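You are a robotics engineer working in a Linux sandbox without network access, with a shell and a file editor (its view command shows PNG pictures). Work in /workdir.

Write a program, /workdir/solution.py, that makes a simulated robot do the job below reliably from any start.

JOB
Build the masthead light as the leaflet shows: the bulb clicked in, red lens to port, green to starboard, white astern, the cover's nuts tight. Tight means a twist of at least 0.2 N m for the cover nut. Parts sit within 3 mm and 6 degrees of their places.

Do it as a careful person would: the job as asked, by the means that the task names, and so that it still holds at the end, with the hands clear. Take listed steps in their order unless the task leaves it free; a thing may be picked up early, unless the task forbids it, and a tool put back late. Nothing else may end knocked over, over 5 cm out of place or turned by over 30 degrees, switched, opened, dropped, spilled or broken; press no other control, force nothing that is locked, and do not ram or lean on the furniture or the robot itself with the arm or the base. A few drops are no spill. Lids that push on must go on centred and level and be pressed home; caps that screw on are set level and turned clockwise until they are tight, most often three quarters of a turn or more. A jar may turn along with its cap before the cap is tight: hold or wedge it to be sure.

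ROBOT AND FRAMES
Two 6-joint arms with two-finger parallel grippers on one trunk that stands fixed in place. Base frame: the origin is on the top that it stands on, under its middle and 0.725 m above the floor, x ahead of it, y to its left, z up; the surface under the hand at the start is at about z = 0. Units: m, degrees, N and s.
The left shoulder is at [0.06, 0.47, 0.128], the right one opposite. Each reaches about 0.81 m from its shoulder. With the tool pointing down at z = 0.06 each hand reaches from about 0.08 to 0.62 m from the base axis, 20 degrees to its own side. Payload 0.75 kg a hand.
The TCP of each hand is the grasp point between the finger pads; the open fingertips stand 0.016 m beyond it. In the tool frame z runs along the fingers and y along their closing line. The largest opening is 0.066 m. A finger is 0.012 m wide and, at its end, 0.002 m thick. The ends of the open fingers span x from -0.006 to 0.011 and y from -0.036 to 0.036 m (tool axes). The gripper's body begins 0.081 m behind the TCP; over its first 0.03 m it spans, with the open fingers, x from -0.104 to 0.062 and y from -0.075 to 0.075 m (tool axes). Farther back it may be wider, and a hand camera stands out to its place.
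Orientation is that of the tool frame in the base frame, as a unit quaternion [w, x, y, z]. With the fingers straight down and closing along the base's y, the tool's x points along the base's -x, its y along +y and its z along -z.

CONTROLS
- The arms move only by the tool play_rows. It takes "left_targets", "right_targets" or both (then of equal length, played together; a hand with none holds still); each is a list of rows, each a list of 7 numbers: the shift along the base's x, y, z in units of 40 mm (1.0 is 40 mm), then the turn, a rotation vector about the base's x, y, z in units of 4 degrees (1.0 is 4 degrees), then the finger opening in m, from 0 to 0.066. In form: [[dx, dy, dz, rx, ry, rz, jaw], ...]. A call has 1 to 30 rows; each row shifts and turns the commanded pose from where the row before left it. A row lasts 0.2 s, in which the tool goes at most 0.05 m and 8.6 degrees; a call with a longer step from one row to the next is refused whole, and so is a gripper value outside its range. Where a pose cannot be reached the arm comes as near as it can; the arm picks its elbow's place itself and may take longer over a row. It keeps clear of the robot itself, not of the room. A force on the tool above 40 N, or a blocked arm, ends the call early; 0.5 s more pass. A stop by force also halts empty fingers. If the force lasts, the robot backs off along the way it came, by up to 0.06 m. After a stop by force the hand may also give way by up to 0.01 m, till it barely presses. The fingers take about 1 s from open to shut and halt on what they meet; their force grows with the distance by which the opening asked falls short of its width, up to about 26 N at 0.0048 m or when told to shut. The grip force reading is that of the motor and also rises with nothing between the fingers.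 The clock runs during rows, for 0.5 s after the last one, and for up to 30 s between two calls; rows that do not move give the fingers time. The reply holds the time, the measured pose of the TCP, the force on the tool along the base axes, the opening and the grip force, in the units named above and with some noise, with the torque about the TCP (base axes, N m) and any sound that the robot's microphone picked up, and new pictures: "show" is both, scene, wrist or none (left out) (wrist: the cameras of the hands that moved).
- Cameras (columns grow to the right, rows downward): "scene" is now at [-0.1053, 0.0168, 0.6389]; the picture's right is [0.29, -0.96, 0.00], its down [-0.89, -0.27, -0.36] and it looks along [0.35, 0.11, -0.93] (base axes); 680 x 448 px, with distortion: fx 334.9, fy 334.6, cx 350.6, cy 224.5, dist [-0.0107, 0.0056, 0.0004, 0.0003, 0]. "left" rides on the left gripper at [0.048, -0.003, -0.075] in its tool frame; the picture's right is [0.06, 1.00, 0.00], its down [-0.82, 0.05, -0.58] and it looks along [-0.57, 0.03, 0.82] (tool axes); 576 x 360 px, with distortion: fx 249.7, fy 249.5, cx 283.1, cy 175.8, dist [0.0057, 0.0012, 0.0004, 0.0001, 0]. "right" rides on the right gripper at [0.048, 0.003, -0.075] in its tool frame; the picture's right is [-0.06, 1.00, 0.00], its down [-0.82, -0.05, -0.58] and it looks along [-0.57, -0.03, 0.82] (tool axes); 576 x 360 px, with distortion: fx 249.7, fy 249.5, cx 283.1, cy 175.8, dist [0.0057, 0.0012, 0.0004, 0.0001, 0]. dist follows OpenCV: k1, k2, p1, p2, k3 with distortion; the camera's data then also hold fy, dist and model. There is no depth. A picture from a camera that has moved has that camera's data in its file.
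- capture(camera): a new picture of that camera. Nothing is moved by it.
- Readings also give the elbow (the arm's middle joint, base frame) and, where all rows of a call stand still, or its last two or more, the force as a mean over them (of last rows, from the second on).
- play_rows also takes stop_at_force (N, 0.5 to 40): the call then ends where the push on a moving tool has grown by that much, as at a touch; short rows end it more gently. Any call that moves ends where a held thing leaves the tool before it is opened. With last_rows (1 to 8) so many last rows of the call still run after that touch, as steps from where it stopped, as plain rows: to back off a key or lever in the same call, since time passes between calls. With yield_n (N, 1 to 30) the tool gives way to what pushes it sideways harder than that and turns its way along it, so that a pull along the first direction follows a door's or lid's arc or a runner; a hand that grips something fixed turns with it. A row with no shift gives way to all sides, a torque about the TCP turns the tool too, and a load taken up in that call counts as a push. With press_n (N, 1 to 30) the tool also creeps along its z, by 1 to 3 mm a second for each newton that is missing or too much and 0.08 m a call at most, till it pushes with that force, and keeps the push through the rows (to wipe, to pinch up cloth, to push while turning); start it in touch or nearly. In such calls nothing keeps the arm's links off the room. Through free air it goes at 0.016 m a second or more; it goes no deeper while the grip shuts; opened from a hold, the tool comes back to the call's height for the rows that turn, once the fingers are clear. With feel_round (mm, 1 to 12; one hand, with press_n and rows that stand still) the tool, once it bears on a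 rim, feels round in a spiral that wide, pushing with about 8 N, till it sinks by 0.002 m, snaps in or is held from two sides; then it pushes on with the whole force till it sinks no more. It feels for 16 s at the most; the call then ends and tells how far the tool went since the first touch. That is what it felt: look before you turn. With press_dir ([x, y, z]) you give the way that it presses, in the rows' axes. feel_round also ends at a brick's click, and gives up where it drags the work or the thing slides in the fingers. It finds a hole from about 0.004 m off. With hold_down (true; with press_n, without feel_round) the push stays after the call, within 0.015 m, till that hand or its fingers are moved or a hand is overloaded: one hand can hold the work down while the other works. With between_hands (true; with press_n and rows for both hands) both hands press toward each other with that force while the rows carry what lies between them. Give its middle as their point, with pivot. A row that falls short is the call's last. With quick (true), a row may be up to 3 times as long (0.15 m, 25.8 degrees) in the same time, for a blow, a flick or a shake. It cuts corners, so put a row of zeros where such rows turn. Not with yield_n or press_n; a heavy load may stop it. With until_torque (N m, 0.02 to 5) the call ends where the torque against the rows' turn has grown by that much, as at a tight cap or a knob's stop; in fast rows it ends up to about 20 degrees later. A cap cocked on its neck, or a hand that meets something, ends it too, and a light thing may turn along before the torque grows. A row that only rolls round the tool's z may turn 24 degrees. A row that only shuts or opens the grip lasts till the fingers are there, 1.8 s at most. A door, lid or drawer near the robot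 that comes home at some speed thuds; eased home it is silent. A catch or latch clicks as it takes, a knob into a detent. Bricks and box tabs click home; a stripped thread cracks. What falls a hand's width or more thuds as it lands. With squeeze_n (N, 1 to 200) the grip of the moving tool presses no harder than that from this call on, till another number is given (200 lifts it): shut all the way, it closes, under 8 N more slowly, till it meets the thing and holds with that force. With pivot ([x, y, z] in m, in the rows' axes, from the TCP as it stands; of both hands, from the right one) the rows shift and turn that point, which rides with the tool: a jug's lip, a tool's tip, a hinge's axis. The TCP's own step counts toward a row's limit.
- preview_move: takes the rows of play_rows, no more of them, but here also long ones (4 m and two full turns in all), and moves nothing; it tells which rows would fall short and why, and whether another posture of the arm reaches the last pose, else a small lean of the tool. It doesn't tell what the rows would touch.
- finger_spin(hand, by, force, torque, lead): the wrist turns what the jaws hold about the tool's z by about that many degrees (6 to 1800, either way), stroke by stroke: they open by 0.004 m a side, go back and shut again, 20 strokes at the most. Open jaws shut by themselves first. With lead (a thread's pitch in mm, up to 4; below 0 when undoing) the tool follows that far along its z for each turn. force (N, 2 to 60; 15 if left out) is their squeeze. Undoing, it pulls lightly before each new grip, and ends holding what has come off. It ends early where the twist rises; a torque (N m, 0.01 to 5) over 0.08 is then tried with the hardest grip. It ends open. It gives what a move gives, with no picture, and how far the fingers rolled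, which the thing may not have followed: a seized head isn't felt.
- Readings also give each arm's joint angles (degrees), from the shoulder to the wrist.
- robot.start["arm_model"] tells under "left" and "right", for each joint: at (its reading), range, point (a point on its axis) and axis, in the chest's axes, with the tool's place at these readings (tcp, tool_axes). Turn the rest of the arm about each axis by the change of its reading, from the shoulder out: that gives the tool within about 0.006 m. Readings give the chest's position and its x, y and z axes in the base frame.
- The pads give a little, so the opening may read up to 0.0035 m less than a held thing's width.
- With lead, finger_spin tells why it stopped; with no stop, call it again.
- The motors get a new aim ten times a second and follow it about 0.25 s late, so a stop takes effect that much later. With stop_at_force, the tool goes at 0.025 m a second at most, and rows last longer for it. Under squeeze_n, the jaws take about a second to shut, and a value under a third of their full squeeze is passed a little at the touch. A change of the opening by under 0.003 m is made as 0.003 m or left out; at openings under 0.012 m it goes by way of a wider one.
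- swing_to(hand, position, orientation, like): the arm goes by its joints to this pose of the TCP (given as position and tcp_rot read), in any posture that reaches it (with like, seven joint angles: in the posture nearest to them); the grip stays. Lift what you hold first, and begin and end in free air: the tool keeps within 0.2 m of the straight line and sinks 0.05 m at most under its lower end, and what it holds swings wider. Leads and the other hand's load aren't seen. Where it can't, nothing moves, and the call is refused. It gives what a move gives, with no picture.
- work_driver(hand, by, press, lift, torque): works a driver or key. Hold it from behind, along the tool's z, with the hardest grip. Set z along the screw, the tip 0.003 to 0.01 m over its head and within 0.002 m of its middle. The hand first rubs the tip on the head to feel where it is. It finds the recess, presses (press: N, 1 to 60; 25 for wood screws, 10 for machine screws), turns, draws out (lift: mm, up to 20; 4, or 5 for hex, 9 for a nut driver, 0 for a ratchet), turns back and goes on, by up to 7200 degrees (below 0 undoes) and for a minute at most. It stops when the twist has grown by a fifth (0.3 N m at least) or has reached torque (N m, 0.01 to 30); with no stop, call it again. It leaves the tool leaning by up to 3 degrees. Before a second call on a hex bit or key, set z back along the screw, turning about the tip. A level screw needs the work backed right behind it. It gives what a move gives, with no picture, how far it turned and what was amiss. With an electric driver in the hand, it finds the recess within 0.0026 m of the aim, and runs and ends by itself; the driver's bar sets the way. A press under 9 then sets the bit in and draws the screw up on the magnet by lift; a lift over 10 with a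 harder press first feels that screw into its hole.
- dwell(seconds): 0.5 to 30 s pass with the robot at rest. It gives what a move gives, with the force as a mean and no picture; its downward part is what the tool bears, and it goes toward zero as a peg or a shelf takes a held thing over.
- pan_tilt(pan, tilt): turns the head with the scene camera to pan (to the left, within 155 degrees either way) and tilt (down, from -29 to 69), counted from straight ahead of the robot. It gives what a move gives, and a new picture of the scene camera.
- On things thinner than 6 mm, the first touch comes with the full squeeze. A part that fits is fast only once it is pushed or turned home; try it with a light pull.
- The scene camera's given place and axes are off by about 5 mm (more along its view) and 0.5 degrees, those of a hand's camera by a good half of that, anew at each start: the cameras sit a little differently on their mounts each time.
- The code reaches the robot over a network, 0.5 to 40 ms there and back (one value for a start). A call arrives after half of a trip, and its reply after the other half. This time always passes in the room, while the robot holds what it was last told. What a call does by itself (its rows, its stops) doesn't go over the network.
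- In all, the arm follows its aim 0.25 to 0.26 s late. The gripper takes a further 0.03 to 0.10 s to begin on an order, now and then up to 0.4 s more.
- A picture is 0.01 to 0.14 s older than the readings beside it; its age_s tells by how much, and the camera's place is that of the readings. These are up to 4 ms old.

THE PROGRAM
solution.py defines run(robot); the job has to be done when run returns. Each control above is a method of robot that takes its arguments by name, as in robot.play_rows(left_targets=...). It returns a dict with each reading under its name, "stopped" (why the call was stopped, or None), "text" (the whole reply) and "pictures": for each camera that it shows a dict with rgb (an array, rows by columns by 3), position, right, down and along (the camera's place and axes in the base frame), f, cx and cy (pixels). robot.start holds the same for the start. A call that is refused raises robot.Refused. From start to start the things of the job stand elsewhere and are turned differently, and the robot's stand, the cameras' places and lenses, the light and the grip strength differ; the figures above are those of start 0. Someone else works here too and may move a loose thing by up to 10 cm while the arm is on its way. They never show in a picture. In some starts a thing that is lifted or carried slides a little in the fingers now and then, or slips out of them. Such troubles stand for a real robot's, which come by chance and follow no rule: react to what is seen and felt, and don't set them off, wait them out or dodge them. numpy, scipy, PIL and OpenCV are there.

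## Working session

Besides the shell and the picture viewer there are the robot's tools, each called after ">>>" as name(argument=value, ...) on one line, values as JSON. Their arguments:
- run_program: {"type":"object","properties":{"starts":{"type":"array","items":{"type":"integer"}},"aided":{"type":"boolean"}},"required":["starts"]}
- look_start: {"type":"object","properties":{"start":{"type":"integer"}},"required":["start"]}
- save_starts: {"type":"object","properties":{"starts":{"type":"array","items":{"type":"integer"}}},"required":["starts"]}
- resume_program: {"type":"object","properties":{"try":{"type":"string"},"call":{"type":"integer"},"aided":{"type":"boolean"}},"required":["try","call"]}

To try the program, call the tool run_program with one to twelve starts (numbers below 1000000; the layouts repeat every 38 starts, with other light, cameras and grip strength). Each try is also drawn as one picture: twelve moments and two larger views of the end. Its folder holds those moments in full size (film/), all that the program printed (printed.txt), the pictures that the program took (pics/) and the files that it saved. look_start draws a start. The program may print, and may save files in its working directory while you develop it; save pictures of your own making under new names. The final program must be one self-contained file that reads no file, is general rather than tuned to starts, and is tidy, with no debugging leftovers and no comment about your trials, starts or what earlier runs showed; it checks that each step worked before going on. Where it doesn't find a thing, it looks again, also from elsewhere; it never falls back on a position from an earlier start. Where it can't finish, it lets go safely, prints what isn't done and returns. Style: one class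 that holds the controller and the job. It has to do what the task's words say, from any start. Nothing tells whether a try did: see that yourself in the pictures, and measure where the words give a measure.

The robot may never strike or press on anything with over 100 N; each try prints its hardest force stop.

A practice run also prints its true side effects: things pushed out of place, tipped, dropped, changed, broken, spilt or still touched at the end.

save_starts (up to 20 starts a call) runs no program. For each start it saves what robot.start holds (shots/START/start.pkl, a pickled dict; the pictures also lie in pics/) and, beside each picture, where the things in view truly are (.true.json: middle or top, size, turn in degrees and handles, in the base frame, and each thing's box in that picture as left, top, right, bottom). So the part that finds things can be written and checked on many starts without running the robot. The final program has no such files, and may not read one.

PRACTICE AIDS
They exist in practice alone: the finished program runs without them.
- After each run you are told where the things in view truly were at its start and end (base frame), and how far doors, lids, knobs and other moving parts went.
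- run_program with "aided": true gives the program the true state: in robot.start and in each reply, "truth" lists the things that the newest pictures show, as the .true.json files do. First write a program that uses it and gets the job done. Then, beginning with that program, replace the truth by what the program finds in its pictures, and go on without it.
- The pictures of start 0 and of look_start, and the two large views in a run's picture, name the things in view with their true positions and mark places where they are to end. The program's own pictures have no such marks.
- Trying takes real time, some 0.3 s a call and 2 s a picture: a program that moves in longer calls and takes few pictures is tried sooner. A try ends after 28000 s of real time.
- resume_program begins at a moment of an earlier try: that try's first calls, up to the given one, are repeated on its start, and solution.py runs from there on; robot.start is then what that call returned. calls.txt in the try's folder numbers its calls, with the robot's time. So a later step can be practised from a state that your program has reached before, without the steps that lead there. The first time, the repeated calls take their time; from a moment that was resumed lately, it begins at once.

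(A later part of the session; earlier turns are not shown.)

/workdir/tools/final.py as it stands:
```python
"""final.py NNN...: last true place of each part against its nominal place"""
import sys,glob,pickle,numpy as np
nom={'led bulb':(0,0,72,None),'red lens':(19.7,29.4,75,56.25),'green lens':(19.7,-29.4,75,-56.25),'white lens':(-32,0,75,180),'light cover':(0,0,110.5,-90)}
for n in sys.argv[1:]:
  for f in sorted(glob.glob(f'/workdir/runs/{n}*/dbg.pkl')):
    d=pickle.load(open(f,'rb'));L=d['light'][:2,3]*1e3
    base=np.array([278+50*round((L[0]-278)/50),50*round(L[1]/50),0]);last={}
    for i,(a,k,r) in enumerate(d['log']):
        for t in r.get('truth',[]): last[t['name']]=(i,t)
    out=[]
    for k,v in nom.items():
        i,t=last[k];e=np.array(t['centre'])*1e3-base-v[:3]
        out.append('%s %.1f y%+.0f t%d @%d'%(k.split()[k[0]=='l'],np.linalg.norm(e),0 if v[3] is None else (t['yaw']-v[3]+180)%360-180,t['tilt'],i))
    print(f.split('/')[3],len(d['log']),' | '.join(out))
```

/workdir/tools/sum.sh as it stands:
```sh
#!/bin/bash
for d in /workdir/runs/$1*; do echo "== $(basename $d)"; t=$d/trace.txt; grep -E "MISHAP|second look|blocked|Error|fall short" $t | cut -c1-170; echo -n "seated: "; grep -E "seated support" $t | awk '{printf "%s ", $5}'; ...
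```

>>> run_program(starts=[112,85,76,77,78,79,80,81], aided=true)

```text
start 112: the program ran to its end; ended at 1960 s after 1294 calls; force stops 0; side effects: none; picture: runs/035_start112/film.png
truly, at the start (base frame, m): red lens middle [0.21, 0.027, 0.025], turned -104.0 degrees; green lens middle [0.219, 0.096, 0.025], turned 129.0 degrees; white lens middle [0.362, 0.262, 0.025], turned -48.0 degrees; light cover middle [0.425, -0.191, 0.01], turned 38.0 degrees; led bulb middle [0.396, 0.176, 0.01], turned 0.0 degrees; cover nut middle [0.447, -0.053, 0.012], turned 114.0 degrees; cover nut middle [0.505, 0.006, 0.012], turned 37.0 degrees; cover nut middle [0.141, -0.131, 0.012], turned -102.0 degrees; bulb block middle [0.428, 0.37, 0.007], turned -90.0 degrees; leaflet middle [0.64, 0.123, 0.133], turned -92.0 degrees
truly, at the end (base frame, m): white lens middle [0.347, 0.049, 0.075], turned 180.0 degrees; light cover middle [0.378, 0.05, 0.11], turned -89.0 degrees; cover nut middle [0.362, 0.011, 0.118], turned 152.0 degrees; cover nut middle [0.362, 0.089, 0.118], turned 99.0 degrees; cover nut middle [0.42, 0.05, 0.118], turned -169.0 degrees; liner cup middle [0.298, -0.47, 0.033], turned -90.0 degrees; catch pot middle [0.378, -0.63, 0.043], turned -90.0 degrees; bulb block middle [0.428, 0.37, 0.007], turned -90.0 degrees; leaflet middle [0.645, -0.67, 0.133], turned -90.0 degrees; rim seal middle [0.298, -0.83, 0.007], turned -90.0 degrees
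Trying to fit the nut: stopped in row 6 (left hand): the held thing left the tool; the commanded pose is now the measured one.
The masthead light is built.

start 85: the program ran to its end; ended at 1591 s after 1076 calls; force stops 0; side effects: none; picture: runs/035_start85/film.png
truly, at the start (base frame, m): red lens middle [0.257, 0.214, 0.025], turned -19.0 degrees; green lens middle [0.364, 0.429, 0.025], turned -177.0 degrees; white lens middle [0.138, 0.199, 0.025], turned 174.0 degrees; light cover middle [0.397, -0.107, 0.01], turned 1.0 degrees; led bulb middle [0.353, 0.231, 0.01], turned 14.0 degrees; cover nut middle [0.207, 0.178, 0.012], turned 2.0 degrees; cover nut middle [0.185, 0.083, 0.012], turned 23.0 degrees; cover nut middle [0.182, 0.016, 0.012], turned 143.0 degrees; liner cup middle [0.298, -0.42, 0.033], turned -90.0 degrees; catch pot middle [0.378, -0.58, 0.043], turned -90.0 degrees; bulb block middle [0.428, 0.42, 0.007], turned -90.0 degrees; leaflet middle [0.645, -0.62, 0.133], turned -90.0 degrees; rim seal middle [0.298, -0.78, 0.007], turned -90.0 degrees
truly, at the end (base frame, m): white lens middle [0.346, 0.099, 0.075], turned -180.0 degrees; light cover middle [0.378, 0.099, 0.11], turned -90.0 degrees; cover nut middle [0.362, 0.139, 0.118], turned 6.0 degrees; cover nut middle [0.362, 0.061, 0.118], turned -56.0 degrees; cover nut middle [0.421, 0.1, 0.118], turned 73.0 degrees; liner cup middle [0.298, -0.42, 0.033], turned -90.0 degrees; catch pot middle [0.378, -0.58, 0.043], turned -90.0 degrees; bulb block middle [0.428, 0.42, 0.007], turned -90.0 degrees; rim seal middle [0.298, -0.78, 0.007], turned -90.0 degrees; leaflet middle [0.645, -0.62, 0.133], turned -90.0 degrees; pot lid middle [0.463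, -0.78, 0.017], turned -90.0 degrees
Trying to fit the nut: stopped in row 5 (left hand): the held thing left the tool; the commanded pose is now the measured one.
Trying to fit the nut: the nut is not where it was seen.
The masthead light is built.

start 76: the program ran to its end; ended at 1465 s after 1039 calls; force stops 0; side effects: none; picture: runs/035_start76/film.png
truly, at the start (base frame, m): red lens middle [0.094, 0.069, 0.025], turned 27.0 degrees; green lens middle [0.064, 0.22, 0.025], turned 53.0 degrees; white lens middle [0.244, 0.399, 0.025], turned 102.0 degrees; light cover middle [0.406, -0.097, 0.01], turned -91.0 degrees; led bulb middle [0.242, 0.307, 0.022], turned 91.0 degrees; cover nut middle [0.242, -0.129, 0.012], turned -42.0 degrees; cover nut middle [0.197, -0.256, 0.012], turned -164.0 degrees; cover nut middle [0.258, -0.065, 0.012], turned 110.0 degrees; liner cup middle [0.198, -0.42, 0.033], turned -90.0 degrees; catch pot middle [0.278, -0.58, 0.043], turned -90.0 degrees; leaflet middle [0.545, -0.62, 0.133], turned -90.0 degrees; bulb block middle [0.328, 0.42, 0.007], turned -90.0 degrees; leaflet middle [0.495, 0.232, 0.133], turned -90.0 degrees; pot lid middle [0.363, -0.78, 0.017], turned -90.0 degrees
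truly, at the end (base frame, m): red lens middle [0.299, 0.13, 0.075], turned 55.0 degrees; white lens middle [0.246, 0.099, 0.075], turned 180.0 degrees; light cover middle [0.278, 0.1, 0.11], turned -90.0 degrees; cover nut middle [0.262, 0.061, 0.118], turned 72.0 degrees; cover nut middle [0.262, 0.139, 0.118], turned -50.0 degrees; cover nut middle [0.32, 0.1, 0.118], turned -160.0 degrees; liner cup middle [0.198, -0.42, 0.033], turned -90.0 degrees; bulb block middle [0.328, 0.42, 0.007], turned -90.0 degrees; catch pot middle [0.278, -0.58, 0.043], turned -90.0 degrees; leaflet middle [0.545, -0.62, 0.133], turned -90.0 degrees; leaflet middle [0.495, 0.232, 0.133], turned -90.0 degrees; pot lid middle [0.363, -0.78, 0.017], turned -90.0 degrees; rim seal middle [0.198, -0.78, 0.007], turned -90.0 degrees
The masthead light is built.

start 77: the program ran to its end; ended at 1605 s after 1120 calls; force stops 0; side effects: none; picture: runs/035_start77/film.png
truly, at the start (base frame, m): red lens middle [0.238, 0.504, 0.025], turned 73.0 degrees; green lens middle [0.477, 0.24, 0.025], turned 87.0 degrees; white lens middle [0.349, 0.253, 0.025], turned -180.0 degrees; light cover middle [0.45, -0.134, 0.01], turned 20.0 degrees; led bulb middle [0.452, 0.286, 0.022], turned 39.0 degrees; cover nut middle [0.219, 0.124, 0.012], turned -40.0 degrees; cover nut middle [0.179, -0.078, 0.012], turned 145.0 degrees; cover nut middle [0.192, 0.075, 0.012], turned -88.0 degrees; liner cup middle [0.298, -0.42, 0.033], turned -90.0 degrees; catch pot middle [0.378, -0.58, 0.043], turned -90.0 degrees; bulb block middle [0.428, 0.42, 0.007], turned -90.0 degrees; leaflet middle [0.645, -0.62, 0.133], turned -90.0 degrees; rim seal middle [0.298, -0.78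, 0.007], turned -90.0 degrees
truly, at the end (base frame, m): white lens middle [0.347, 0.1, 0.075], turned 180.0 degrees; light cover middle [0.379, 0.099, 0.11], turned -90.0 degrees; cover nut middle [0.362, 0.139, 0.118], turned -140.0 degrees; cover nut middle [0.362, 0.061, 0.118], turned 60.0 degrees; cover nut middle [0.42, 0.1, 0.118], turned -120.0 degrees; liner cup middle [0.298, -0.42, 0.033], turned -90.0 degrees; catch pot middle [0.378, -0.58, 0.043], turned -90.0 degrees; bulb block middle [0.428, 0.42, 0.007], turned -90.0 degrees; rim seal middle [0.298, -0.78, 0.007], turned -90.0 degrees; leaflet middle [0.645, -0.62, 0.133], turned -90.0 degrees; pot lid middle [0.463, -0.78, 0.017], turned -90.0 degrees
The masthead light is built.

start 78: the program ran to its end; ended at 1497 s after 1077 calls; force stops 0; side effects: none; picture: runs/035_start78/film.png
truly, at the start (base frame, m): red lens middle [0.406, 0.222, 0.025], turned -125.0 degrees; green lens middle [0.31, 0.424, 0.025], turned -20.0 degrees; white lens middle [0.171, 0.27, 0.025], turned 157.0 degrees; light cover middle [0.43, -0.157, 0.01], turned 30.0 degrees; led bulb middle [0.145, 0.027, 0.022], turned -95.0 degrees; cover nut middle [0.131, -0.161, 0.012], turned -81.0 degrees; cover nut middle [0.14, 0.098, 0.012], turned 169.0 degrees; cover nut middle [0.444, -0.023, 0.012], turned 121.0 degrees; liner cup middle [0.248, -0.47, 0.033], turned -90.0 degrees; bulb block middle [0.378, 0.37, 0.007], turned -90.0 degrees; catch pot middle [0.328, -0.63, 0.043], turned -90.0 degrees; leaflet middle [0.574, 0.183, 0.133], turned -90.0 degrees; leaflet middle [0.595, -0.67, 0.133], turned -90.0 degrees
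truly, at the end (base frame, m): red lens middle [0.349, 0.079, 0.075], turned 55.0 degrees; white lens middle [0.296, 0.051, 0.075], turned -180.0 degrees; light cover middle [0.329, 0.049, 0.11], turned -90.0 degrees; cover nut middle [0.312, 0.011, 0.118], turned -165.0 degrees; cover nut middle [0.371, 0.05, 0.118], turned 90.0 degrees; cover nut middle [0.312, 0.089, 0.118], turned 42.0 degrees; liner cup middle [0.248, -0.47, 0.033], turned -90.0 degrees; bulb block middle [0.378, 0.37, 0.007], turned -90.0 degrees; catch pot middle [0.328, -0.63, 0.043], turned -90.0 degrees; leaflet middle [0.595, -0.67, 0.133], turned -90.0 degrees; leaflet middle [0.574, 0.183, 0.133], turned -90.0 degrees
The masthead light is built.

start 79: the program ran to its end; ended at 1613 s after 1234 calls; force stops 0; side effects: none; picture: runs/035_start79/film.png
truly, at the start (base frame, m): red lens middle [0.171, 0.119, 0.025], turned -97.0 degrees; green lens middle [0.293, 0.245, 0.025], turned 141.0 degrees; white lens middle [0.441, 0.241, 0.025], turned -30.0 degrees; light cover middle [0.445, -0.156, 0.01], turned -26.0 degrees; led bulb middle [0.25, 0.176, 0.022], turned 25.0 degrees; cover nut middle [0.258, 0.118, 0.012], turned 86.0 degrees; cover nut middle [0.331, -0.193, 0.012], turned -2.0 degrees; cover nut middle [0.318, -0.046, 0.012], turned 56.0 degrees; liner cup middle [0.298, -0.42, 0.033], turned -90.0 degrees; bulb block middle [0.428, 0.42, 0.007], turned -90.0 degrees; catch pot middle [0.378, -0.58, 0.043], turned -90.0 degrees; leaflet middle [0.644, 0.114, 0.133], turned -92.0 degrees; leaflet middle [0.645, -0.62, 0.133], turned -90.0 degrees; rim seal middle [0.298, -0.78, 0.007], turned -90.0 degrees
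truly, at the end (base frame, m): white lens middle [0.345, 0.099, 0.075], turned -180.0 degrees; light cover middle [0.378, 0.1, 0.11], turned -89.0 degrees; cover nut middle [0.362, 0.061, 0.118], turned -177.0 degrees; cover nut middle [0.362, 0.139, 0.118], turned -42.0 degrees; cover nut middle [0.42, 0.1, 0.118], turned -23.0 degrees; liner cup middle [0.298, -0.42, 0.033], turned -90.0 degrees; catch pot middle [0.378, -0.58, 0.043], turned -90.0 degrees; bulb block middle [0.428, 0.42, 0.007], turned -90.0 degrees; rim seal middle [0.298, -0.78, 0.007], turned -90.0 degrees; leaflet middle [0.645, -0.62, 0.133], turned -90.0 degrees; pot lid middle [0.463, -0.78, 0.017], turned -90.0 degrees
Trying to fit the nut: the nut has slid in the fingers.
The masthead light is built.

start 80: the program ran to its end; ended at 1612 s after 1123 calls; force stops 0; side effects: none; picture: runs/035_start80/film.png
truly, at the start (base frame, m): red lens middle [0.232, 0.237, 0.025], turned -75.0 degrees; green lens middle [0.329, 0.234, 0.025], turned 56.0 degrees; white lens middle [0.202, 0.104, 0.025], turned -81.0 degrees; light cover middle [0.158, -0.127, 0.01], turned 92.0 degrees; led bulb middle [0.403, 0.195, 0.022], turned -88.0 degrees; cover nut middle [0.197, 0.184, 0.012], turned 68.0 degrees; cover nut middle [0.191, 0.009, 0.012], turned 37.0 degrees; cover nut middle [0.307, -0.154, 0.012], turned 123.0 degrees; bulb block middle [0.378, 0.37, 0.007], turned -90.0 degrees; leaflet middle [0.577, 0.076, 0.133], turned -86.0 degrees
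truly, at the end (base frame, m): white lens middle [0.296, 0.048, 0.075], turned -180.0 degrees; light cover middle [0.327, 0.05, 0.11], turned -90.0 degrees; cover nut middle [0.312, 0.011, 0.118], turned -34.0 degrees; cover nut middle [0.37, 0.05, 0.118], turned 3.0 degrees; cover nut middle [0.312, 0.089, 0.118], turned 33.0 degrees; liner cup middle [0.248, -0.47, 0.033], turned -90.0 degrees; bulb block middle [0.378, 0.37, 0.007], turned -90.0 degrees; catch pot middle [0.328, -0.63, 0.043], turned -90.0 degrees; leaflet middle [0.595, -0.67, 0.133], turned -90.0 degrees; rim seal middle [0.248, -0.83, 0.007], turned -90.0 degrees
Trying to fit the nut: stopped in row 3 (left hand): the held thing left the tool; the commanded pose is now the measured one.
The masthead light is built.

start 81: the program ran to its end; ended at 1441 s after 1025 calls; force stops 0; side effects: none; picture: runs/035_start81/film.png
truly, at the start (base frame, m): red lens middle [0.268, 0.363, 0.025], turned 96.0 degrees; green lens middle [0.382, 0.21, 0.025], turned -115.0 degrees; white lens middle [0.373, 0.294, 0.025], turned 129.0 degrees; light cover middle [0.184, 0.127, 0.01], turned 20.0 degrees; led bulb middle [0.217, 0.245, 0.022], turned -109.0 degrees; cover nut middle [0.488, -0.121, 0.012], turned 147.0 degrees; cover nut middle [0.3, -0.122, 0.012], turned 124.0 degrees; cover nut middle [0.232, -0.059, 0.012], turned -79.0 degrees; liner cup middle [0.298, -0.42, 0.033], turned -90.0 degrees; catch pot middle [0.378, -0.58, 0.043], turned -90.0 degrees; bulb block middle [0.428, 0.42, 0.007], turned -90.0 degrees; leaflet middle [0.645, -0.62, 0.133], turned -90.0 degrees; rim seal middle [0.298, -0.78, 0.007], turned -90.0 degrees
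truly, at the end (base frame, m): white lens middle [0.347, 0.1, 0.075], turned -180.0 degrees; light cover middle [0.379, 0.1, 0.11], turned -90.0 degrees; cover nut middle [0.362, 0.139, 0.118], turned 104.0 degrees; cover nut middle [0.362, 0.061, 0.118], turned 30.0 degrees; cover nut middle [0.421, 0.1, 0.118], turned -146.0 degrees; liner cup middle [0.298, -0.42, 0.033], turned -90.0 degrees; catch pot middle [0.378, -0.58, 0.043], turned -90.0 degrees; bulb block middle [0.428, 0.42, 0.007], turned -90.0 degrees; rim seal middle [0.298, -0.78, 0.007], turned -90.0 degrees; leaflet middle [0.645, -0.62, 0.133], turned -90.0 degrees; pot lid middle [0.463, -0.78, 0.017], turned -90.0 degrees
The masthead light is built.
```

```bash
cd /workdir && tools/sum.sh 035 | grep -v "fall short" | head -80; python tools/final.py 035; wc -l src/*.py
```

```text
== 035_start112
 197   351 second look 0.46 0.59 [-0.32 -0.22  3.36 -0.43  0.2  -0.23]
 857  1332 MISHAP stopped in row 6 (left hand): the held thing left the tool; the commanded pose is now the measured one [('cover nut', [0.101, 0.059, 0.012], 103.0, 180)
 874  1358 second look 0.10 0.14 [-0.07  1.31 10.14  0.04  0.82  0.74]
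seated: 0.48 0.74 0.86 0.65 0.89 0.87 0.81 0.16 0.94  tight: 2 2 2 2 2 2  entries: 8  legs: 17  min inspect: 0.47 green lens 0.52 green lens 
== 035_start76
seated: 0.61 0.70 0.83 0.66 0.87 0.94 0.92 0.93  tight: 2 2 2 2 2 2  entries: 9  legs: 11  min inspect: 0.43 cover 0.50 cover 
== 035_start77
 104   162 second look 0.43 0.61 [-0.58  0.14  2.75  0.32  0.53  0.11]
seated: 0.47 0.69 0.77 0.57 0.88 0.76 0.81 0.92  tight: 2 2 2 2 2 2  entries: 8  legs: 9  min inspect: 0.58 cover 0.62 bulb 
== 035_start78
seated: 0.64 0.75 0.88 0.64 0.72 0.91 0.89 0.96  tight: 2 2 2 2 2 2  entries: 8  legs: 12  min inspect: 0.56 cover 0.60 cover 
== 035_start79
 606   779 MISHAP the nut has slid in the fingers []
seated: 0.58 0.70 0.86 0.61 0.85 0.86 0.88 0.87  tight: 2 2 2 2 2 2  entries: 21  legs: 11  min inspect: 0.59 green lens 0.63 green lens 
== 035_start80
 687   981 MISHAP stopped in row 3 (left hand): the held thing left the tool; the commanded pose is now the measured one [('cover nut', [0.137, 0.042, 0.012], -167.0, 90)
 706  1008 second look 0.22 0.24 [ 0.51  2.62  6.84 -0.51  0.7  -0.26]
seated: 0.53 0.73 0.86 0.62 0.76 0.85 0.92 0.26 0.94  tight: 2 2 2 2 2 2  entries: 9  legs: 13  min inspect: 0.62 nut 0.63 nut 
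== 035_start81
seated: 0.53 0.68 0.83 0.63 0.86 0.94 0.87 0.93  tight: 2 2 2 2 2 2  entries: 11  legs: 11  min inspect: 0.52 cover 0.54 white lens 
== 035_start85
 645   976 MISHAP stopped in row 5 (left hand): the held thing left the tool; the commanded pose is now the measured one [('cover nut', [0.233, 0.198, 0.012], -61.0, 90)]
 663  1001 second look 0.09 0.15 [-5.79  3.13  3.72  0.98 -2.1  -0.52]
 715  1117 MISHAP the nut is not where it was seen []
seated: 0.56 0.70 0.84 0.67 0.91 0.83 0.88 0.16 0.87  tight: 2 2 2 2 2 2  entries: 8  legs: 12  min inspect: 0.33 nut 0.62 white lens 
035_start112 1294 bulb 0.0 y+0 t0 @472 | red 1.4 y-0 t0 @806 | green 0.8 y+0 t0 @821 | white 1.4 y+0 t0 @1293 | cover 0.5 y+1 t0 @1293
035_start76 1039 bulb 0.0 y+0 t0 @499 | red 1.4 y-1 t0 @1038 | green 1.4 y+0 t0 @1038 | white 1.0 y+0 t0 @1038 | cover 0.5 y+0 t0 @1038
035_start77 1120 bulb 0.0 y+0 t0 @379 | red 1.4 y-0 t0 @379 | green 1.4 y+0 t0 @379 | white 1.0 y+0 t0 @1119 | cover 1.5 y+0 t0 @1119
035_start78 1077 bulb 0.0 y+0 t0 @409 | red 1.4 y-1 t0 @1076 | green 1.4 y+0 t0 @692 | white 1.0 y+0 t0 @1076 | cover 1.5 y+0 t0 @1076
035_start79 1234 bulb 0.0 y+0 t0 @582 | red 1.4 y-0 t0 @582 | green 0.8 y-1 t0 @592 | white 1.4 y+0 t0 @1233 | cover 0.5 y+1 t0 @1233
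035_start80 1123 bulb 0.0 y+0 t0 @402 | red 0.5 y-0 t0 @808 | green 0.7 y+0 t0 @808 | white 2.0 y+0 t0 @1122 | cover 1.1 y+0 t0 @1122
035_start81 1025 bulb 0.0 y+0 t0 @527 | red 1.4 y-0 t0 @364 | green 1.4 y+0 t0 @649 | white 1.0 y+0 t0 @1024 | cover 1.1 y+0 t0 @1024
035_start85 1076 bulb 0.0 y+0 t0 @420 | red 1.4 y+1 t0 @636 | green 0.7 y-1 t0 @1075 | white 1.0 y+0 t0 @1075 | cover 1.1 y+0 t0 @1075
  108 src/a_base.py
  109 src/b_parts.py
  268 src/c_vision.py
  196 src/d_arm.py
  117 src/e_plan.py
  644 src/f_job.py
 1442 total
```

```bash
cd /workdir && cat tools/build.sh && tools/build.sh final && wc -l solution.py && sed -n 1,420p solution.py
```

```text
#!/bin/bash
cd /workdir
if [ "$1" = final ]; then cat src/*.py | grep -v '#DBG' > solution.py; else cat src/*.py dev/dbg.py > solution.py; fi
python -m py_compile solution.py && wc -l solution.py
1415 solution.py
1415 solution.py
"""Builds the masthead light: bulb, red, green and white lens, cover, three nuts.

The scene camera finds the parts. Each arm calibrates itself on the table's
texture and measures a part with its hand camera before and after gripping it.
The arm nearer to the light builds; parts that it cannot take upright are first
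moved to a free spot. Lengths are in metres and angles in radians; poses are
4 x 4 matrices.
"""
from collections import Counter
from contextlib import suppress
from itertools import combinations, product
from types import SimpleNamespace as Record

import cv2
import numpy as np
from numpy.linalg import inv, norm
from scipy import ndimage
from scipy.spatial import ConvexHull
from scipy.spatial.transform import Rotation

MM = 0.001
DEG = np.pi / 180
UP = np.array([0.0, 0.0, 1.0])


# ------------------------------------------------------------------ geometry

def pose(turn=(0, 0, 0), place=(0, 0, 0)):
    """Pose from a rotation vector and a position."""
    matrix = np.eye(4)
    matrix[:3, :3] = cv2.Rodrigues(np.array(turn, float))[0]
    matrix[:3, 3] = place
    return matrix


def about_y(angle):
    return pose((0, angle, 0))


def about_z(angle):
    return pose((0, 0, angle))


def shift(x=0.0, y=0.0, z=0.0):
    return pose(place=(x, y, z))


def nudge(step):
    """Pose from six numbers: a shift, then a rotation vector."""
    return pose(step[3:], step[:3])


def difference(goal, start):
    """Shift and rotation vector, in the outer axes, from one pose to another."""
    turn = Rotation.from_matrix(goal[:3, :3] @ start[:3, :3].T).as_rotvec()
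    return np.r_[goal[:3, 3] - start[:3, 3], turn]


def doubts(shifts, turns):
    """Expected size of a pose's error, from mm and degrees."""
    return np.r_[np.ones(3) * shifts * MM, np.ones(3) * turns * DEG]


def apply(matrix, points):
    return points @ matrix[:3, :3].T + matrix[:3, 3]


def tilt(matrix):
    """Angle between a pose's z axis and the vertical."""
    return np.arccos(np.clip(matrix[..., 2, 2], -1, 1))


def upright(matrix):
    return matrix[2, 2] > 0.9


def on_its_side(matrix):
    return abs(matrix[2, 2]) < 0.9


def ramp(values, zero, one):
    return np.clip((values - zero) / (one - zero), 0, 1)


def around(count):
    return np.arange(count) * 2 * np.pi / count


def arc(radius, angles):
    return radius * np.c_[np.cos(angles), np.sin(angles)]


def circle(radius, centre=(0, 0)):
    return arc(radius, around(24 + int(radius))) + centre


def rectangle(x0, x1, y0, y1):
    return np.array([(x0, y0), (x1, y0), (x1, y1), (x0, y1)])


def rim(outline, height):
    """Corners of a level outline that is given anticlockwise and in mm."""
    return np.array([(x, y, height) for x, y in outline]) * MM


def prism(outline, low, high):
    return np.array([rim(outline, low), rim(outline, high)])


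# --------------------------------------------------------------------- parts
# Each kind of part has its origin under its middle, z up as it is fitted.
#   solids   convex pieces of its body
#   cues     colours in which solids stand out from what is around them
#   rims     level edges and, with walls, upright ones, which are fitted to close pictures
#   tint     mixes of red, green and blue in which those edges show
#   axis     x of the upright axis round which its wall curves
#   fallen   what differs in these when it doesn't stand upright
#   rests    poses in which it can lie on the table, upright first
#   grasps   poses of the tool on it; with the final ones it can be fitted
#   width    what the fingers read on it; opening: how wide they come and go
#   slides   ways in which it may move in the fingers, the likelier first
#   berth    how far outward of its seat it comes down past the posts
#   entry    height over its seat from which it must go straight down
#   inside   height over its seat under which it has surely found the way in

PAD_X = 0.0022
SAG_IN_GRIP = doubts((0, 0, 4), 0)
SWING_IN_GRIP = doubts((3, 0.8, 4), (0.7, 8, 1))


def grasps(yaws, leans, tips, place=np.eye(4), pad=0.0):
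    """Tool poses with the pads over a place and the fingertips at a height in mm."""
    return [place @ about_z(yaw) @ shift(z=(tips + 7 * abs(np.cos(lean)) + 6 * abs(np.sin(lean))) * MM)
            @ about_y(np.pi - lean) @ shift(-pad, 0, -0.009)
            for yaw in yaws for lean in np.array(leans) * DEG]


def part_kind(axis=0.0, berth=0.0, tint=np.eye(3), slides=(SAG_IN_GRIP, SWING_IN_GRIP), fallen=(), **fields):
    kind = Record(axis=axis, berth=berth, tint=tint, slides=slides, **fields)
    kind.fallen = Record(**{**vars(kind), **dict(fallen)})
    kind.grasps = np.array(kind.grasps)
    kind.final = (kind.grasps[:, 2, 2] < -0.999) & (norm(kind.grasps[:, :2, 3], axis=1) < 0.005)
    return kind


def lens(colour, half_angle, tint):
    angles = np.linspace(-half_angle, half_angle, 13) * DEG
    outer, inner = (arc(radius, angles) - (RING, 0) for radius in (RING + 1.6, RING - 1.6))
    wall, brim = ([prism([outer[i], outer[i + 2], inner[i + 2], inner[i]], low, 49.5) for i in range(0, 12, 2)]
                  for low in (0, 42))
    whole = prism(np.r_[outer, inner[::-1]], 0, 49.5)
    places = [shift(-RING * MM) @ about_z(angle * DEG) @ shift(RING * MM) for angle in (0, -28, 28)]
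    return part_kind(
        name=colour + " lens", radius=0.04, round=False, width=0.0035, opening=0.028, entry=0.012, inside=0.0052,
        berth=0.005, axis=-RING * MM, tint=[tint], solids=wall, rims=whole, walls=[whole] * 2, rests=[np.eye(4)],
        slides=[doubts((1.5, 1.1, 0.2), (0.9, 3, 1.4))],  # seen edge-on, its height in the fingers doesn't show
        cues=[("grey", wall), ("white", brim)] if colour == "white" else [(colour, wall)],
        grasps=sum((grasps(around(2) + 90 * DEG, range(-40, 41, 10), 28, place, PAD_X) for place in places), []))


RING = 42.5
STUD_TOP = 0.116
POSTS = arc(RING, np.array([0, -112.5, 112.5]) * DEG)
PLATE = prism(rectangle(-85, 85, -85, 85), 0, 5)
DISH = prism(circle(57), 37.5, 58)
LIGHT = Record(
    name="light", radius=0.085, round=False, axis=0.0, tint=np.eye(3), rests=[np.eye(4)],
    solids=[PLATE, DISH] + [prism(circle(4, post), 58, 116) for post in POSTS],
    rims=[rim(rectangle(-84.5, 84.5, -84.5, 84.5), 4.8), rim(circle(12.3), 62)], walls=[],
    cues=[("dark", [DISH]), ("plain", [PLATE]), ("red", [prism(rectangle(-18, 42, 63, 81), 5, 5)]),
          ("green", [prism(rectangle(-18, 42, -81, -63), 5, 5)])])

BULB_BODY = prism(circle(10.7), 17, 43)
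BULB_FOOT = prism(circle(7.5), 0, 17)
BULB = part_kind(
    name="bulb", radius=0.016, round=True, width=0.0195, opening=0.038, entry=0.015, inside=0.008,
    solids=[BULB_BODY, BULB_FOOT], rims=[BULB_BODY[0], rim(circle(9.6), 44)], walls=[BULB_BODY],
    rests=[np.eye(4), shift(-0.028, 0, 0.0103) @ about_y(90 * DEG)],
    cues=[("white", [BULB_BODY]), ("plain", [BULB_BODY, BULB_FOOT]), ("yellow", [BULB_BODY])],
    fallen=dict(rims=[BULB_FOOT[0], BULB_BODY[0], rim(circle(9.6), 44)], walls=[BULB_BODY, BULB_FOOT]),
    grasps=grasps(around(18), range(-90, 91, 15), 24))

COVER_DISC = prism(circle(56.6), 0, 6)
ARROW = prism([(15, -8.5), (32, 0), (15, 8.5)], 6.1, 6.1)
COVER = part_kind(
    name="cover", radius=0.057, round=False, width=0.023, opening=0.046, entry=0.0185, inside=0.004,
    solids=[COVER_DISC, prism(circle(12), 6, 19)], rests=[np.eye(4)],
    rims=[*COVER_DISC, ARROW[1]] + [rim(circle(3.9, post), 6) for post in POSTS], walls=[],
    cues=[("plain", [COVER_DISC]), ("dark", [COVER_DISC]), ("bright", [ARROW])],
    slides=[doubts((1, 0.5, 2), 0.3), SWING_IN_GRIP], grasps=grasps(around(18), range(-40, 41, 10), 8.5))
COVER.final &= COVER.grasps[:, 0, 0] > 0.7  # the hand camera must see the arrow

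NUT_HEAD = prism(circle(12), 12.4, 22.5)
NUT_NECK = prism(circle(6.7), 0.4, 12.4)
NUT_FLIP = shift(z=0.023) @ about_y(np.pi)
NUT = part_kind(
    name="nut", radius=0.014, round=True, width=0.0235, opening=0.038, entry=0.0125, inside=0.0085,
    solids=[NUT_HEAD, NUT_NECK], walls=[NUT_HEAD, NUT_NECK],
    rims=[*prism(circle(11.7), 12.4, 23.5), NUT_NECK[0], *prism(circle(3.4), 0, 23)],
    rests=[np.eye(4), shift(-0.0145, 0, 0.012) @ about_y(90 * DEG), shift(-0.013, 0, 0.006) @ about_y(66 * DEG),
           NUT_FLIP],
    cues=[("plain", [prism(circle(12), 20, 23)]), ("dark", [prism(circle(3.4), 23, 23)])],
    fallen=dict(cues=[("plain", [NUT_HEAD, NUT_NECK]), ("shiny", [prism(circle(13), 0, 25)])]),
    grasps=(grasps(around(18), range(-50, 51, 10), 7) + grasps(around(18), (-110, -90, -70, 70, 90, 110), 11)
            + grasps(around(18), (-45, -20, 0, 20, 45), 2.8, NUT_FLIP)))

RED = lens("red", 49.3, (0.5, -0.5, 0))
GREEN = lens("green", 49.3, (-0.5, 0.65, -0.15))
WHITE = lens("white", 60.7, (0.6, 0.2, 0))

# The leaflet's steps: each part with its seat on the light, whose x points to the bow.
STEPS = ([(BULB, shift(z=0.05))]
         + [(kind, about_z(bearing * DEG) @ shift(RING * MM, 0, 0.05))
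            for kind, bearing in ((RED, 56.25), (GREEN, -56.25), (WHITE, 180))]
         + [(COVER, shift(z=0.101))]
         + [(NUT, shift(*post * MM, 0.107)) for post in POSTS])


# -------------------------------------------------------------------- vision
# A plan is a picture redrawn on a grid in the table's plane.

CELL = 0.002
CORNER = np.array([-0.06, -0.56])
GRID = np.dstack(np.meshgrid(CORNER[0] + CELL * np.arange(400),
                             CORNER[1] + CELL * np.arange(610), 0.0))
FINGER = np.r_[prism(rectangle(-2.5, 9.5, -0.3, 3.5), 17, 17)[0], prism(rectangle(-30, 26, 3, 36), -60, -60)[0]]


def project(picture, points):
    local = apply(inv(picture.pose), points)
    x, y = (local[..., i] / np.maximum(local[..., 2], 1e-3) for i in (0, 1))
    k1, k2, p1, p2 = picture.distortion[:4]
    square = np.minimum(x * x + y * y, 4)
    gain = 1 + k1 * square + k2 * square ** 2 + 2 * p1 * y + 2 * p2 * x
    bent = np.stack([x * gain + p2 * square, y * gain + p1 * square], -1)
    return bent * picture.focal + picture.centre


def sample(image, pixels):
    return cv2.remap(image, pixels.astype(np.float32), None, cv2.INTER_LINEAR,
                     borderMode=cv2.BORDER_REPLICATE)


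def behind(corners, eye, points):
    """Which points a convex solid hides from an eye; those on its near side aren't hidden."""
    faces = np.unique(ConvexHull(corners.reshape(-1, 3)).equations.round(6), axis=0)
    start, end = (place @ faces[:, :3].T + faces[:, 3] + 0.3 * MM for place in (eye, points))
    share = start / np.where(start == end, 1e-9, start - end)
    enters = np.where(start >= end, share, 0).max(1)
    return enters < np.where(start < end, share, 1).min(1, initial=1)


def in_sight(picture, points):
    """Which points lie inside the picture and not behind a finger."""
    pixels = project(picture, points)
    seen = np.all((pixels > 3) & (pixels < np.array(picture.image.shape[1::-1]) - 4), -1)
    for side in (-1, 1) if picture.arm else ():
        seen[seen] = ~behind((FINGER + (0, picture.width / 2, 0)) * (1, side, 1), picture.arm.camera[:3, 3],
                             apply(picture.arm.camera @ inv(picture.pose), points[seen]))
    return seen


def to_cells(points):
    return (points[..., :2] - CORNER) / CELL


def cast(picture, points):
    """Where the camera sees points against the table."""
    eye = picture.pose[:3, 3]
    return eye + (points - eye) * eye[2] / np.maximum(eye[2] - points[..., 2:], 0.01)


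def draw(solids, size=GRID.shape[:2]):
    """Mask of convex solids whose corners are given in cells."""
    mask = np.zeros(size, np.uint8)
    for corners in solids:
        cv2.fillConvexPoly(mask, cv2.convexHull(np.round(corners.reshape(-1, 2) * 16).astype(np.int32)), 1, shift=4)
    return mask


def silhouette(picture, part):
    return draw([to_cells(cast(picture, apply(part.pose, solid))) for solid in part.kind.solids]) > 0


def distance_to(mask):
    return cv2.distanceTransform((~mask).view(np.uint8), cv2.DIST_L2, 5) * CELL


def thick_parts(mask, radius):
    """What is left of a mask where a disc fits into it."""
    return distance_to(distance_to(~mask) > radius) <= radius


def disc(radius):
    return cv2.getStructuringElement(cv2.MORPH_ELLIPSE, (2 * round(radius / CELL) + 1,) * 2)


def blur(image, sigma):
    return cv2.GaussianBlur(image.astype(np.float32), (0, 0), sigma)


def make_plan(picture):
    """Colour maps of a picture, relative to the table's own colour."""
    seen = in_sight(picture, GRID)
    red, green, blue = cv2.split(sample(np.log(blur(picture.image, 0.5)), project(picture, GRID)))
    level = (red + green + blue) / 3
    table = seen & (blue - red >= np.percentile((blue - red)[seen], 60))
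    warm, lime = (tone - np.median(tone[table]) for tone in (red - blue, green - (red + blue) / 2))
    level -= np.median(level[table])
    foreign = ramp(warm + 0.2 * np.maximum(level - blur(level, 10) - 0.1, 0), 0.10, 0.21)
    plain = foreign * ramp(warm, 0.75, 0.6)
    maps = {"warm": warm, "plain": plain, "grey": plain * ramp(warm, 0.4, 0.3),
            "bright": level / 0.8, "dark": -level / 0.3, "shiny": ramp(abs(level - blur(level, 2)), 0.015, 0.05),
            "white": plain * ramp(level, 0.05, 0.35), "yellow": 4 * plain * ramp(warm, 0.30, 0.50) * (lime > 0),
            "red": ramp(red - green, 0.25, 0.55), "green": ramp(lime, 0.10, 0.30) * (green > red)}
    return Record(picture=picture, seen=seen, maps=maps, covered=blur(foreign + maps["green"], 1) > 0.7)


def match(plan, kind, rest, near, reach):
    """Best score and pose of a part, turned as given, within reach of a point."""
    where = shift(*near) @ rest
    steps = round(reach / CELL)
    score = 1.0
    for colour, solids in (kind if upright(rest) else kind.fallen).cues:
        rims = [to_cells(cast(plan.picture, apply(where, solid))) for solid in solids]
        low = np.floor(np.hstack(rims).min((0, 1))) - 4
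        size = (np.ceil(np.hstack(rims).max((0, 1))) - low + 5).astype(int)
        fine = draw([(rim - low) * 3 + 1 for rim in rims], size[::-1] * 3).astype(np.float32)
        inside = cv2.resize(fine, size, interpolation=cv2.INTER_AREA)
        outside = cv2.dilate(inside, disc(0.006)) - inside
        window = [cv2.getRectSubPix(image, size + 2 * steps, low + (size - 1) / 2)
                  for image in (plan.maps[colour], plan.seen.view(np.uint8))]
        values, seen = window[0], window[1].astype(np.float32)
        means, shares = [], []
        for mask in (inside, outside):
            shares.append(cv2.matchTemplate(seen, mask / mask.sum(), cv2.TM_CCORR))
            means.append(cv2.matchTemplate(values * seen, mask / mask.sum(), cv2.TM_CCORR)
                         / np.maximum(shares[-1], 1e-3))
        score *= np.tanh(1.5 * np.maximum(means[0] - means[1], 0.03)) * ramp(np.minimum(*shares), 0.15, 0.7)
    row, column = np.unravel_index(score.argmax(), score.shape)
    return (score.max() ** (1 / len(kind.cues)),
            shift((column - steps) * CELL, (row - steps) * CELL) @ where)


def resting(kind, where, score):
    """A part that rests on the table in a pose."""
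    rest = min(kind.rests, key=lambda rest: abs(tilt(rest) - tilt(where)))
    spot = (where @ inv(rest))[:2, 3]
    return Record(kind=kind, pose=where, rest=rest, spot=spot, first_seen=spot, score=score)


def sightings(plan, kind, near, reach):
    """The best sighting of a part near a point in each of its resting poses, best first."""
    found = []
    for rest in kind.rests:
        symmetric = kind.round and not on_its_side(rest)
        spot, span, yaws = near, reach, around(1 if symmetric else 18)
        for spread in (10, 6, 2):
            tries = [(*match(plan, kind, about_z(yaw) @ rest, spot, span), yaw) for yaw in yaws]
            score, where, yaw = max(tries, key=lambda entry: entry[0])
            spot, span = (where @ inv(rest))[:2, 3], 0.01
            yaws = [yaw] if symmetric else yaw + np.arange(-2, 3) * spread * DEG
            if score < 0.25:
                break
        found.append(resting(kind, where, score if upright(rest) else score - 0.03))
    return sorted(found, key=lambda part: -part.score)


def detect(plan, kind, least):
    """Sightings of a kind of part anywhere in a plan, best first."""
    colour = plan.maps[kind.cues[0][0]] * plan.seen
    sigma = 0.45 * kind.radius / CELL
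    blobs = blur(colour, sigma) - blur(colour, 2 * sigma)
    peaks = (blobs == ndimage.maximum_filter(blobs, round(1.5 * kind.radius / CELL))) & (blobs > max(0.02, 0.15 * blobs.max()))
    seeds = GRID[peaks][np.argsort(-blobs[peaks])][:40]
    found = []
    for part in sorted((sightings(plan, kind, seed[:2], 0.02 + kind.radius / 2)[0] for seed in seeds),
                       key=lambda part: -part.score):
        if part.score > least and all(norm(part.spot - other.spot) > 0.02 for other in found):
            found.append(part)
    return found


def edge_points(edges):
    """Points every 2 mm along edges, each paired with its edge's direction."""
    along = edges[:, 1] - edges[:, 0]
    counts = np.ceil(norm(along, axis=1) / (2 * MM)).astype(int)
    shares = np.concatenate([(np.arange(count) + 0.5) / count for count in counts])
    along = np.repeat(along, counts, 0)
    return np.stack([np.repeat(edges[:, 0], counts, 0) + shares[:, None] * along,
                     along / norm(along, axis=1, keepdims=True)], 1)


def outline(kind, eye):
    """The edge points of a part that an eye sees, all in the part's own frame."""
    edges = [np.stack([corners, np.roll(corners, -1, 0)], 1) for corners in kind.rims]
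    for low, high in kind.walls:
        facing = np.sum(np.cross(np.roll(low, -1, 0) - low, UP) * (eye - low), 1) > 0
        edges.append(np.stack([low, high], 1)[facing != np.roll(facing, 1)])
    points = edge_points(np.vstack(edges))
    for solid in kind.solids:
        points = points[~behind(solid, eye, points[:, 0])]
    return points


def edge_gaps(picture, edges, tint, where, pivot, span):
    """For edge points: pixels to the nearest edge in the picture, its strength, the
    point's weight, and how the pixels change when the pose is nudged about a pivot."""
    edges = edges[in_sight(picture, apply(where, edges[:, 0]))]
    if not len(edges):
        return np.zeros(0), np.zeros(0), np.zeros(0), np.zeros((0, 6))
    points = apply(where, edges[:, 0])
    pixels = project(picture, points)
    tangents = project(picture, apply(where, edges[:, 0] + MM * edges[:, 1])) - pixels
    lengths = norm(tangents, axis=1)
    tangents /= lengths[:, None] + 1e-12
    normals = tangents[:, ::-1] * (1, -1)
    slopes = np.array([np.sum((project(picture, apply(pivot @ nudge(step) @ inv(pivot), points)) - pixels) * normals, 1)
                       for step in 1e-5 * np.eye(6)]).T / 1e-5
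    steps = np.arange(-round(4 * span) - 4, round(4 * span) + 5) / 2
```

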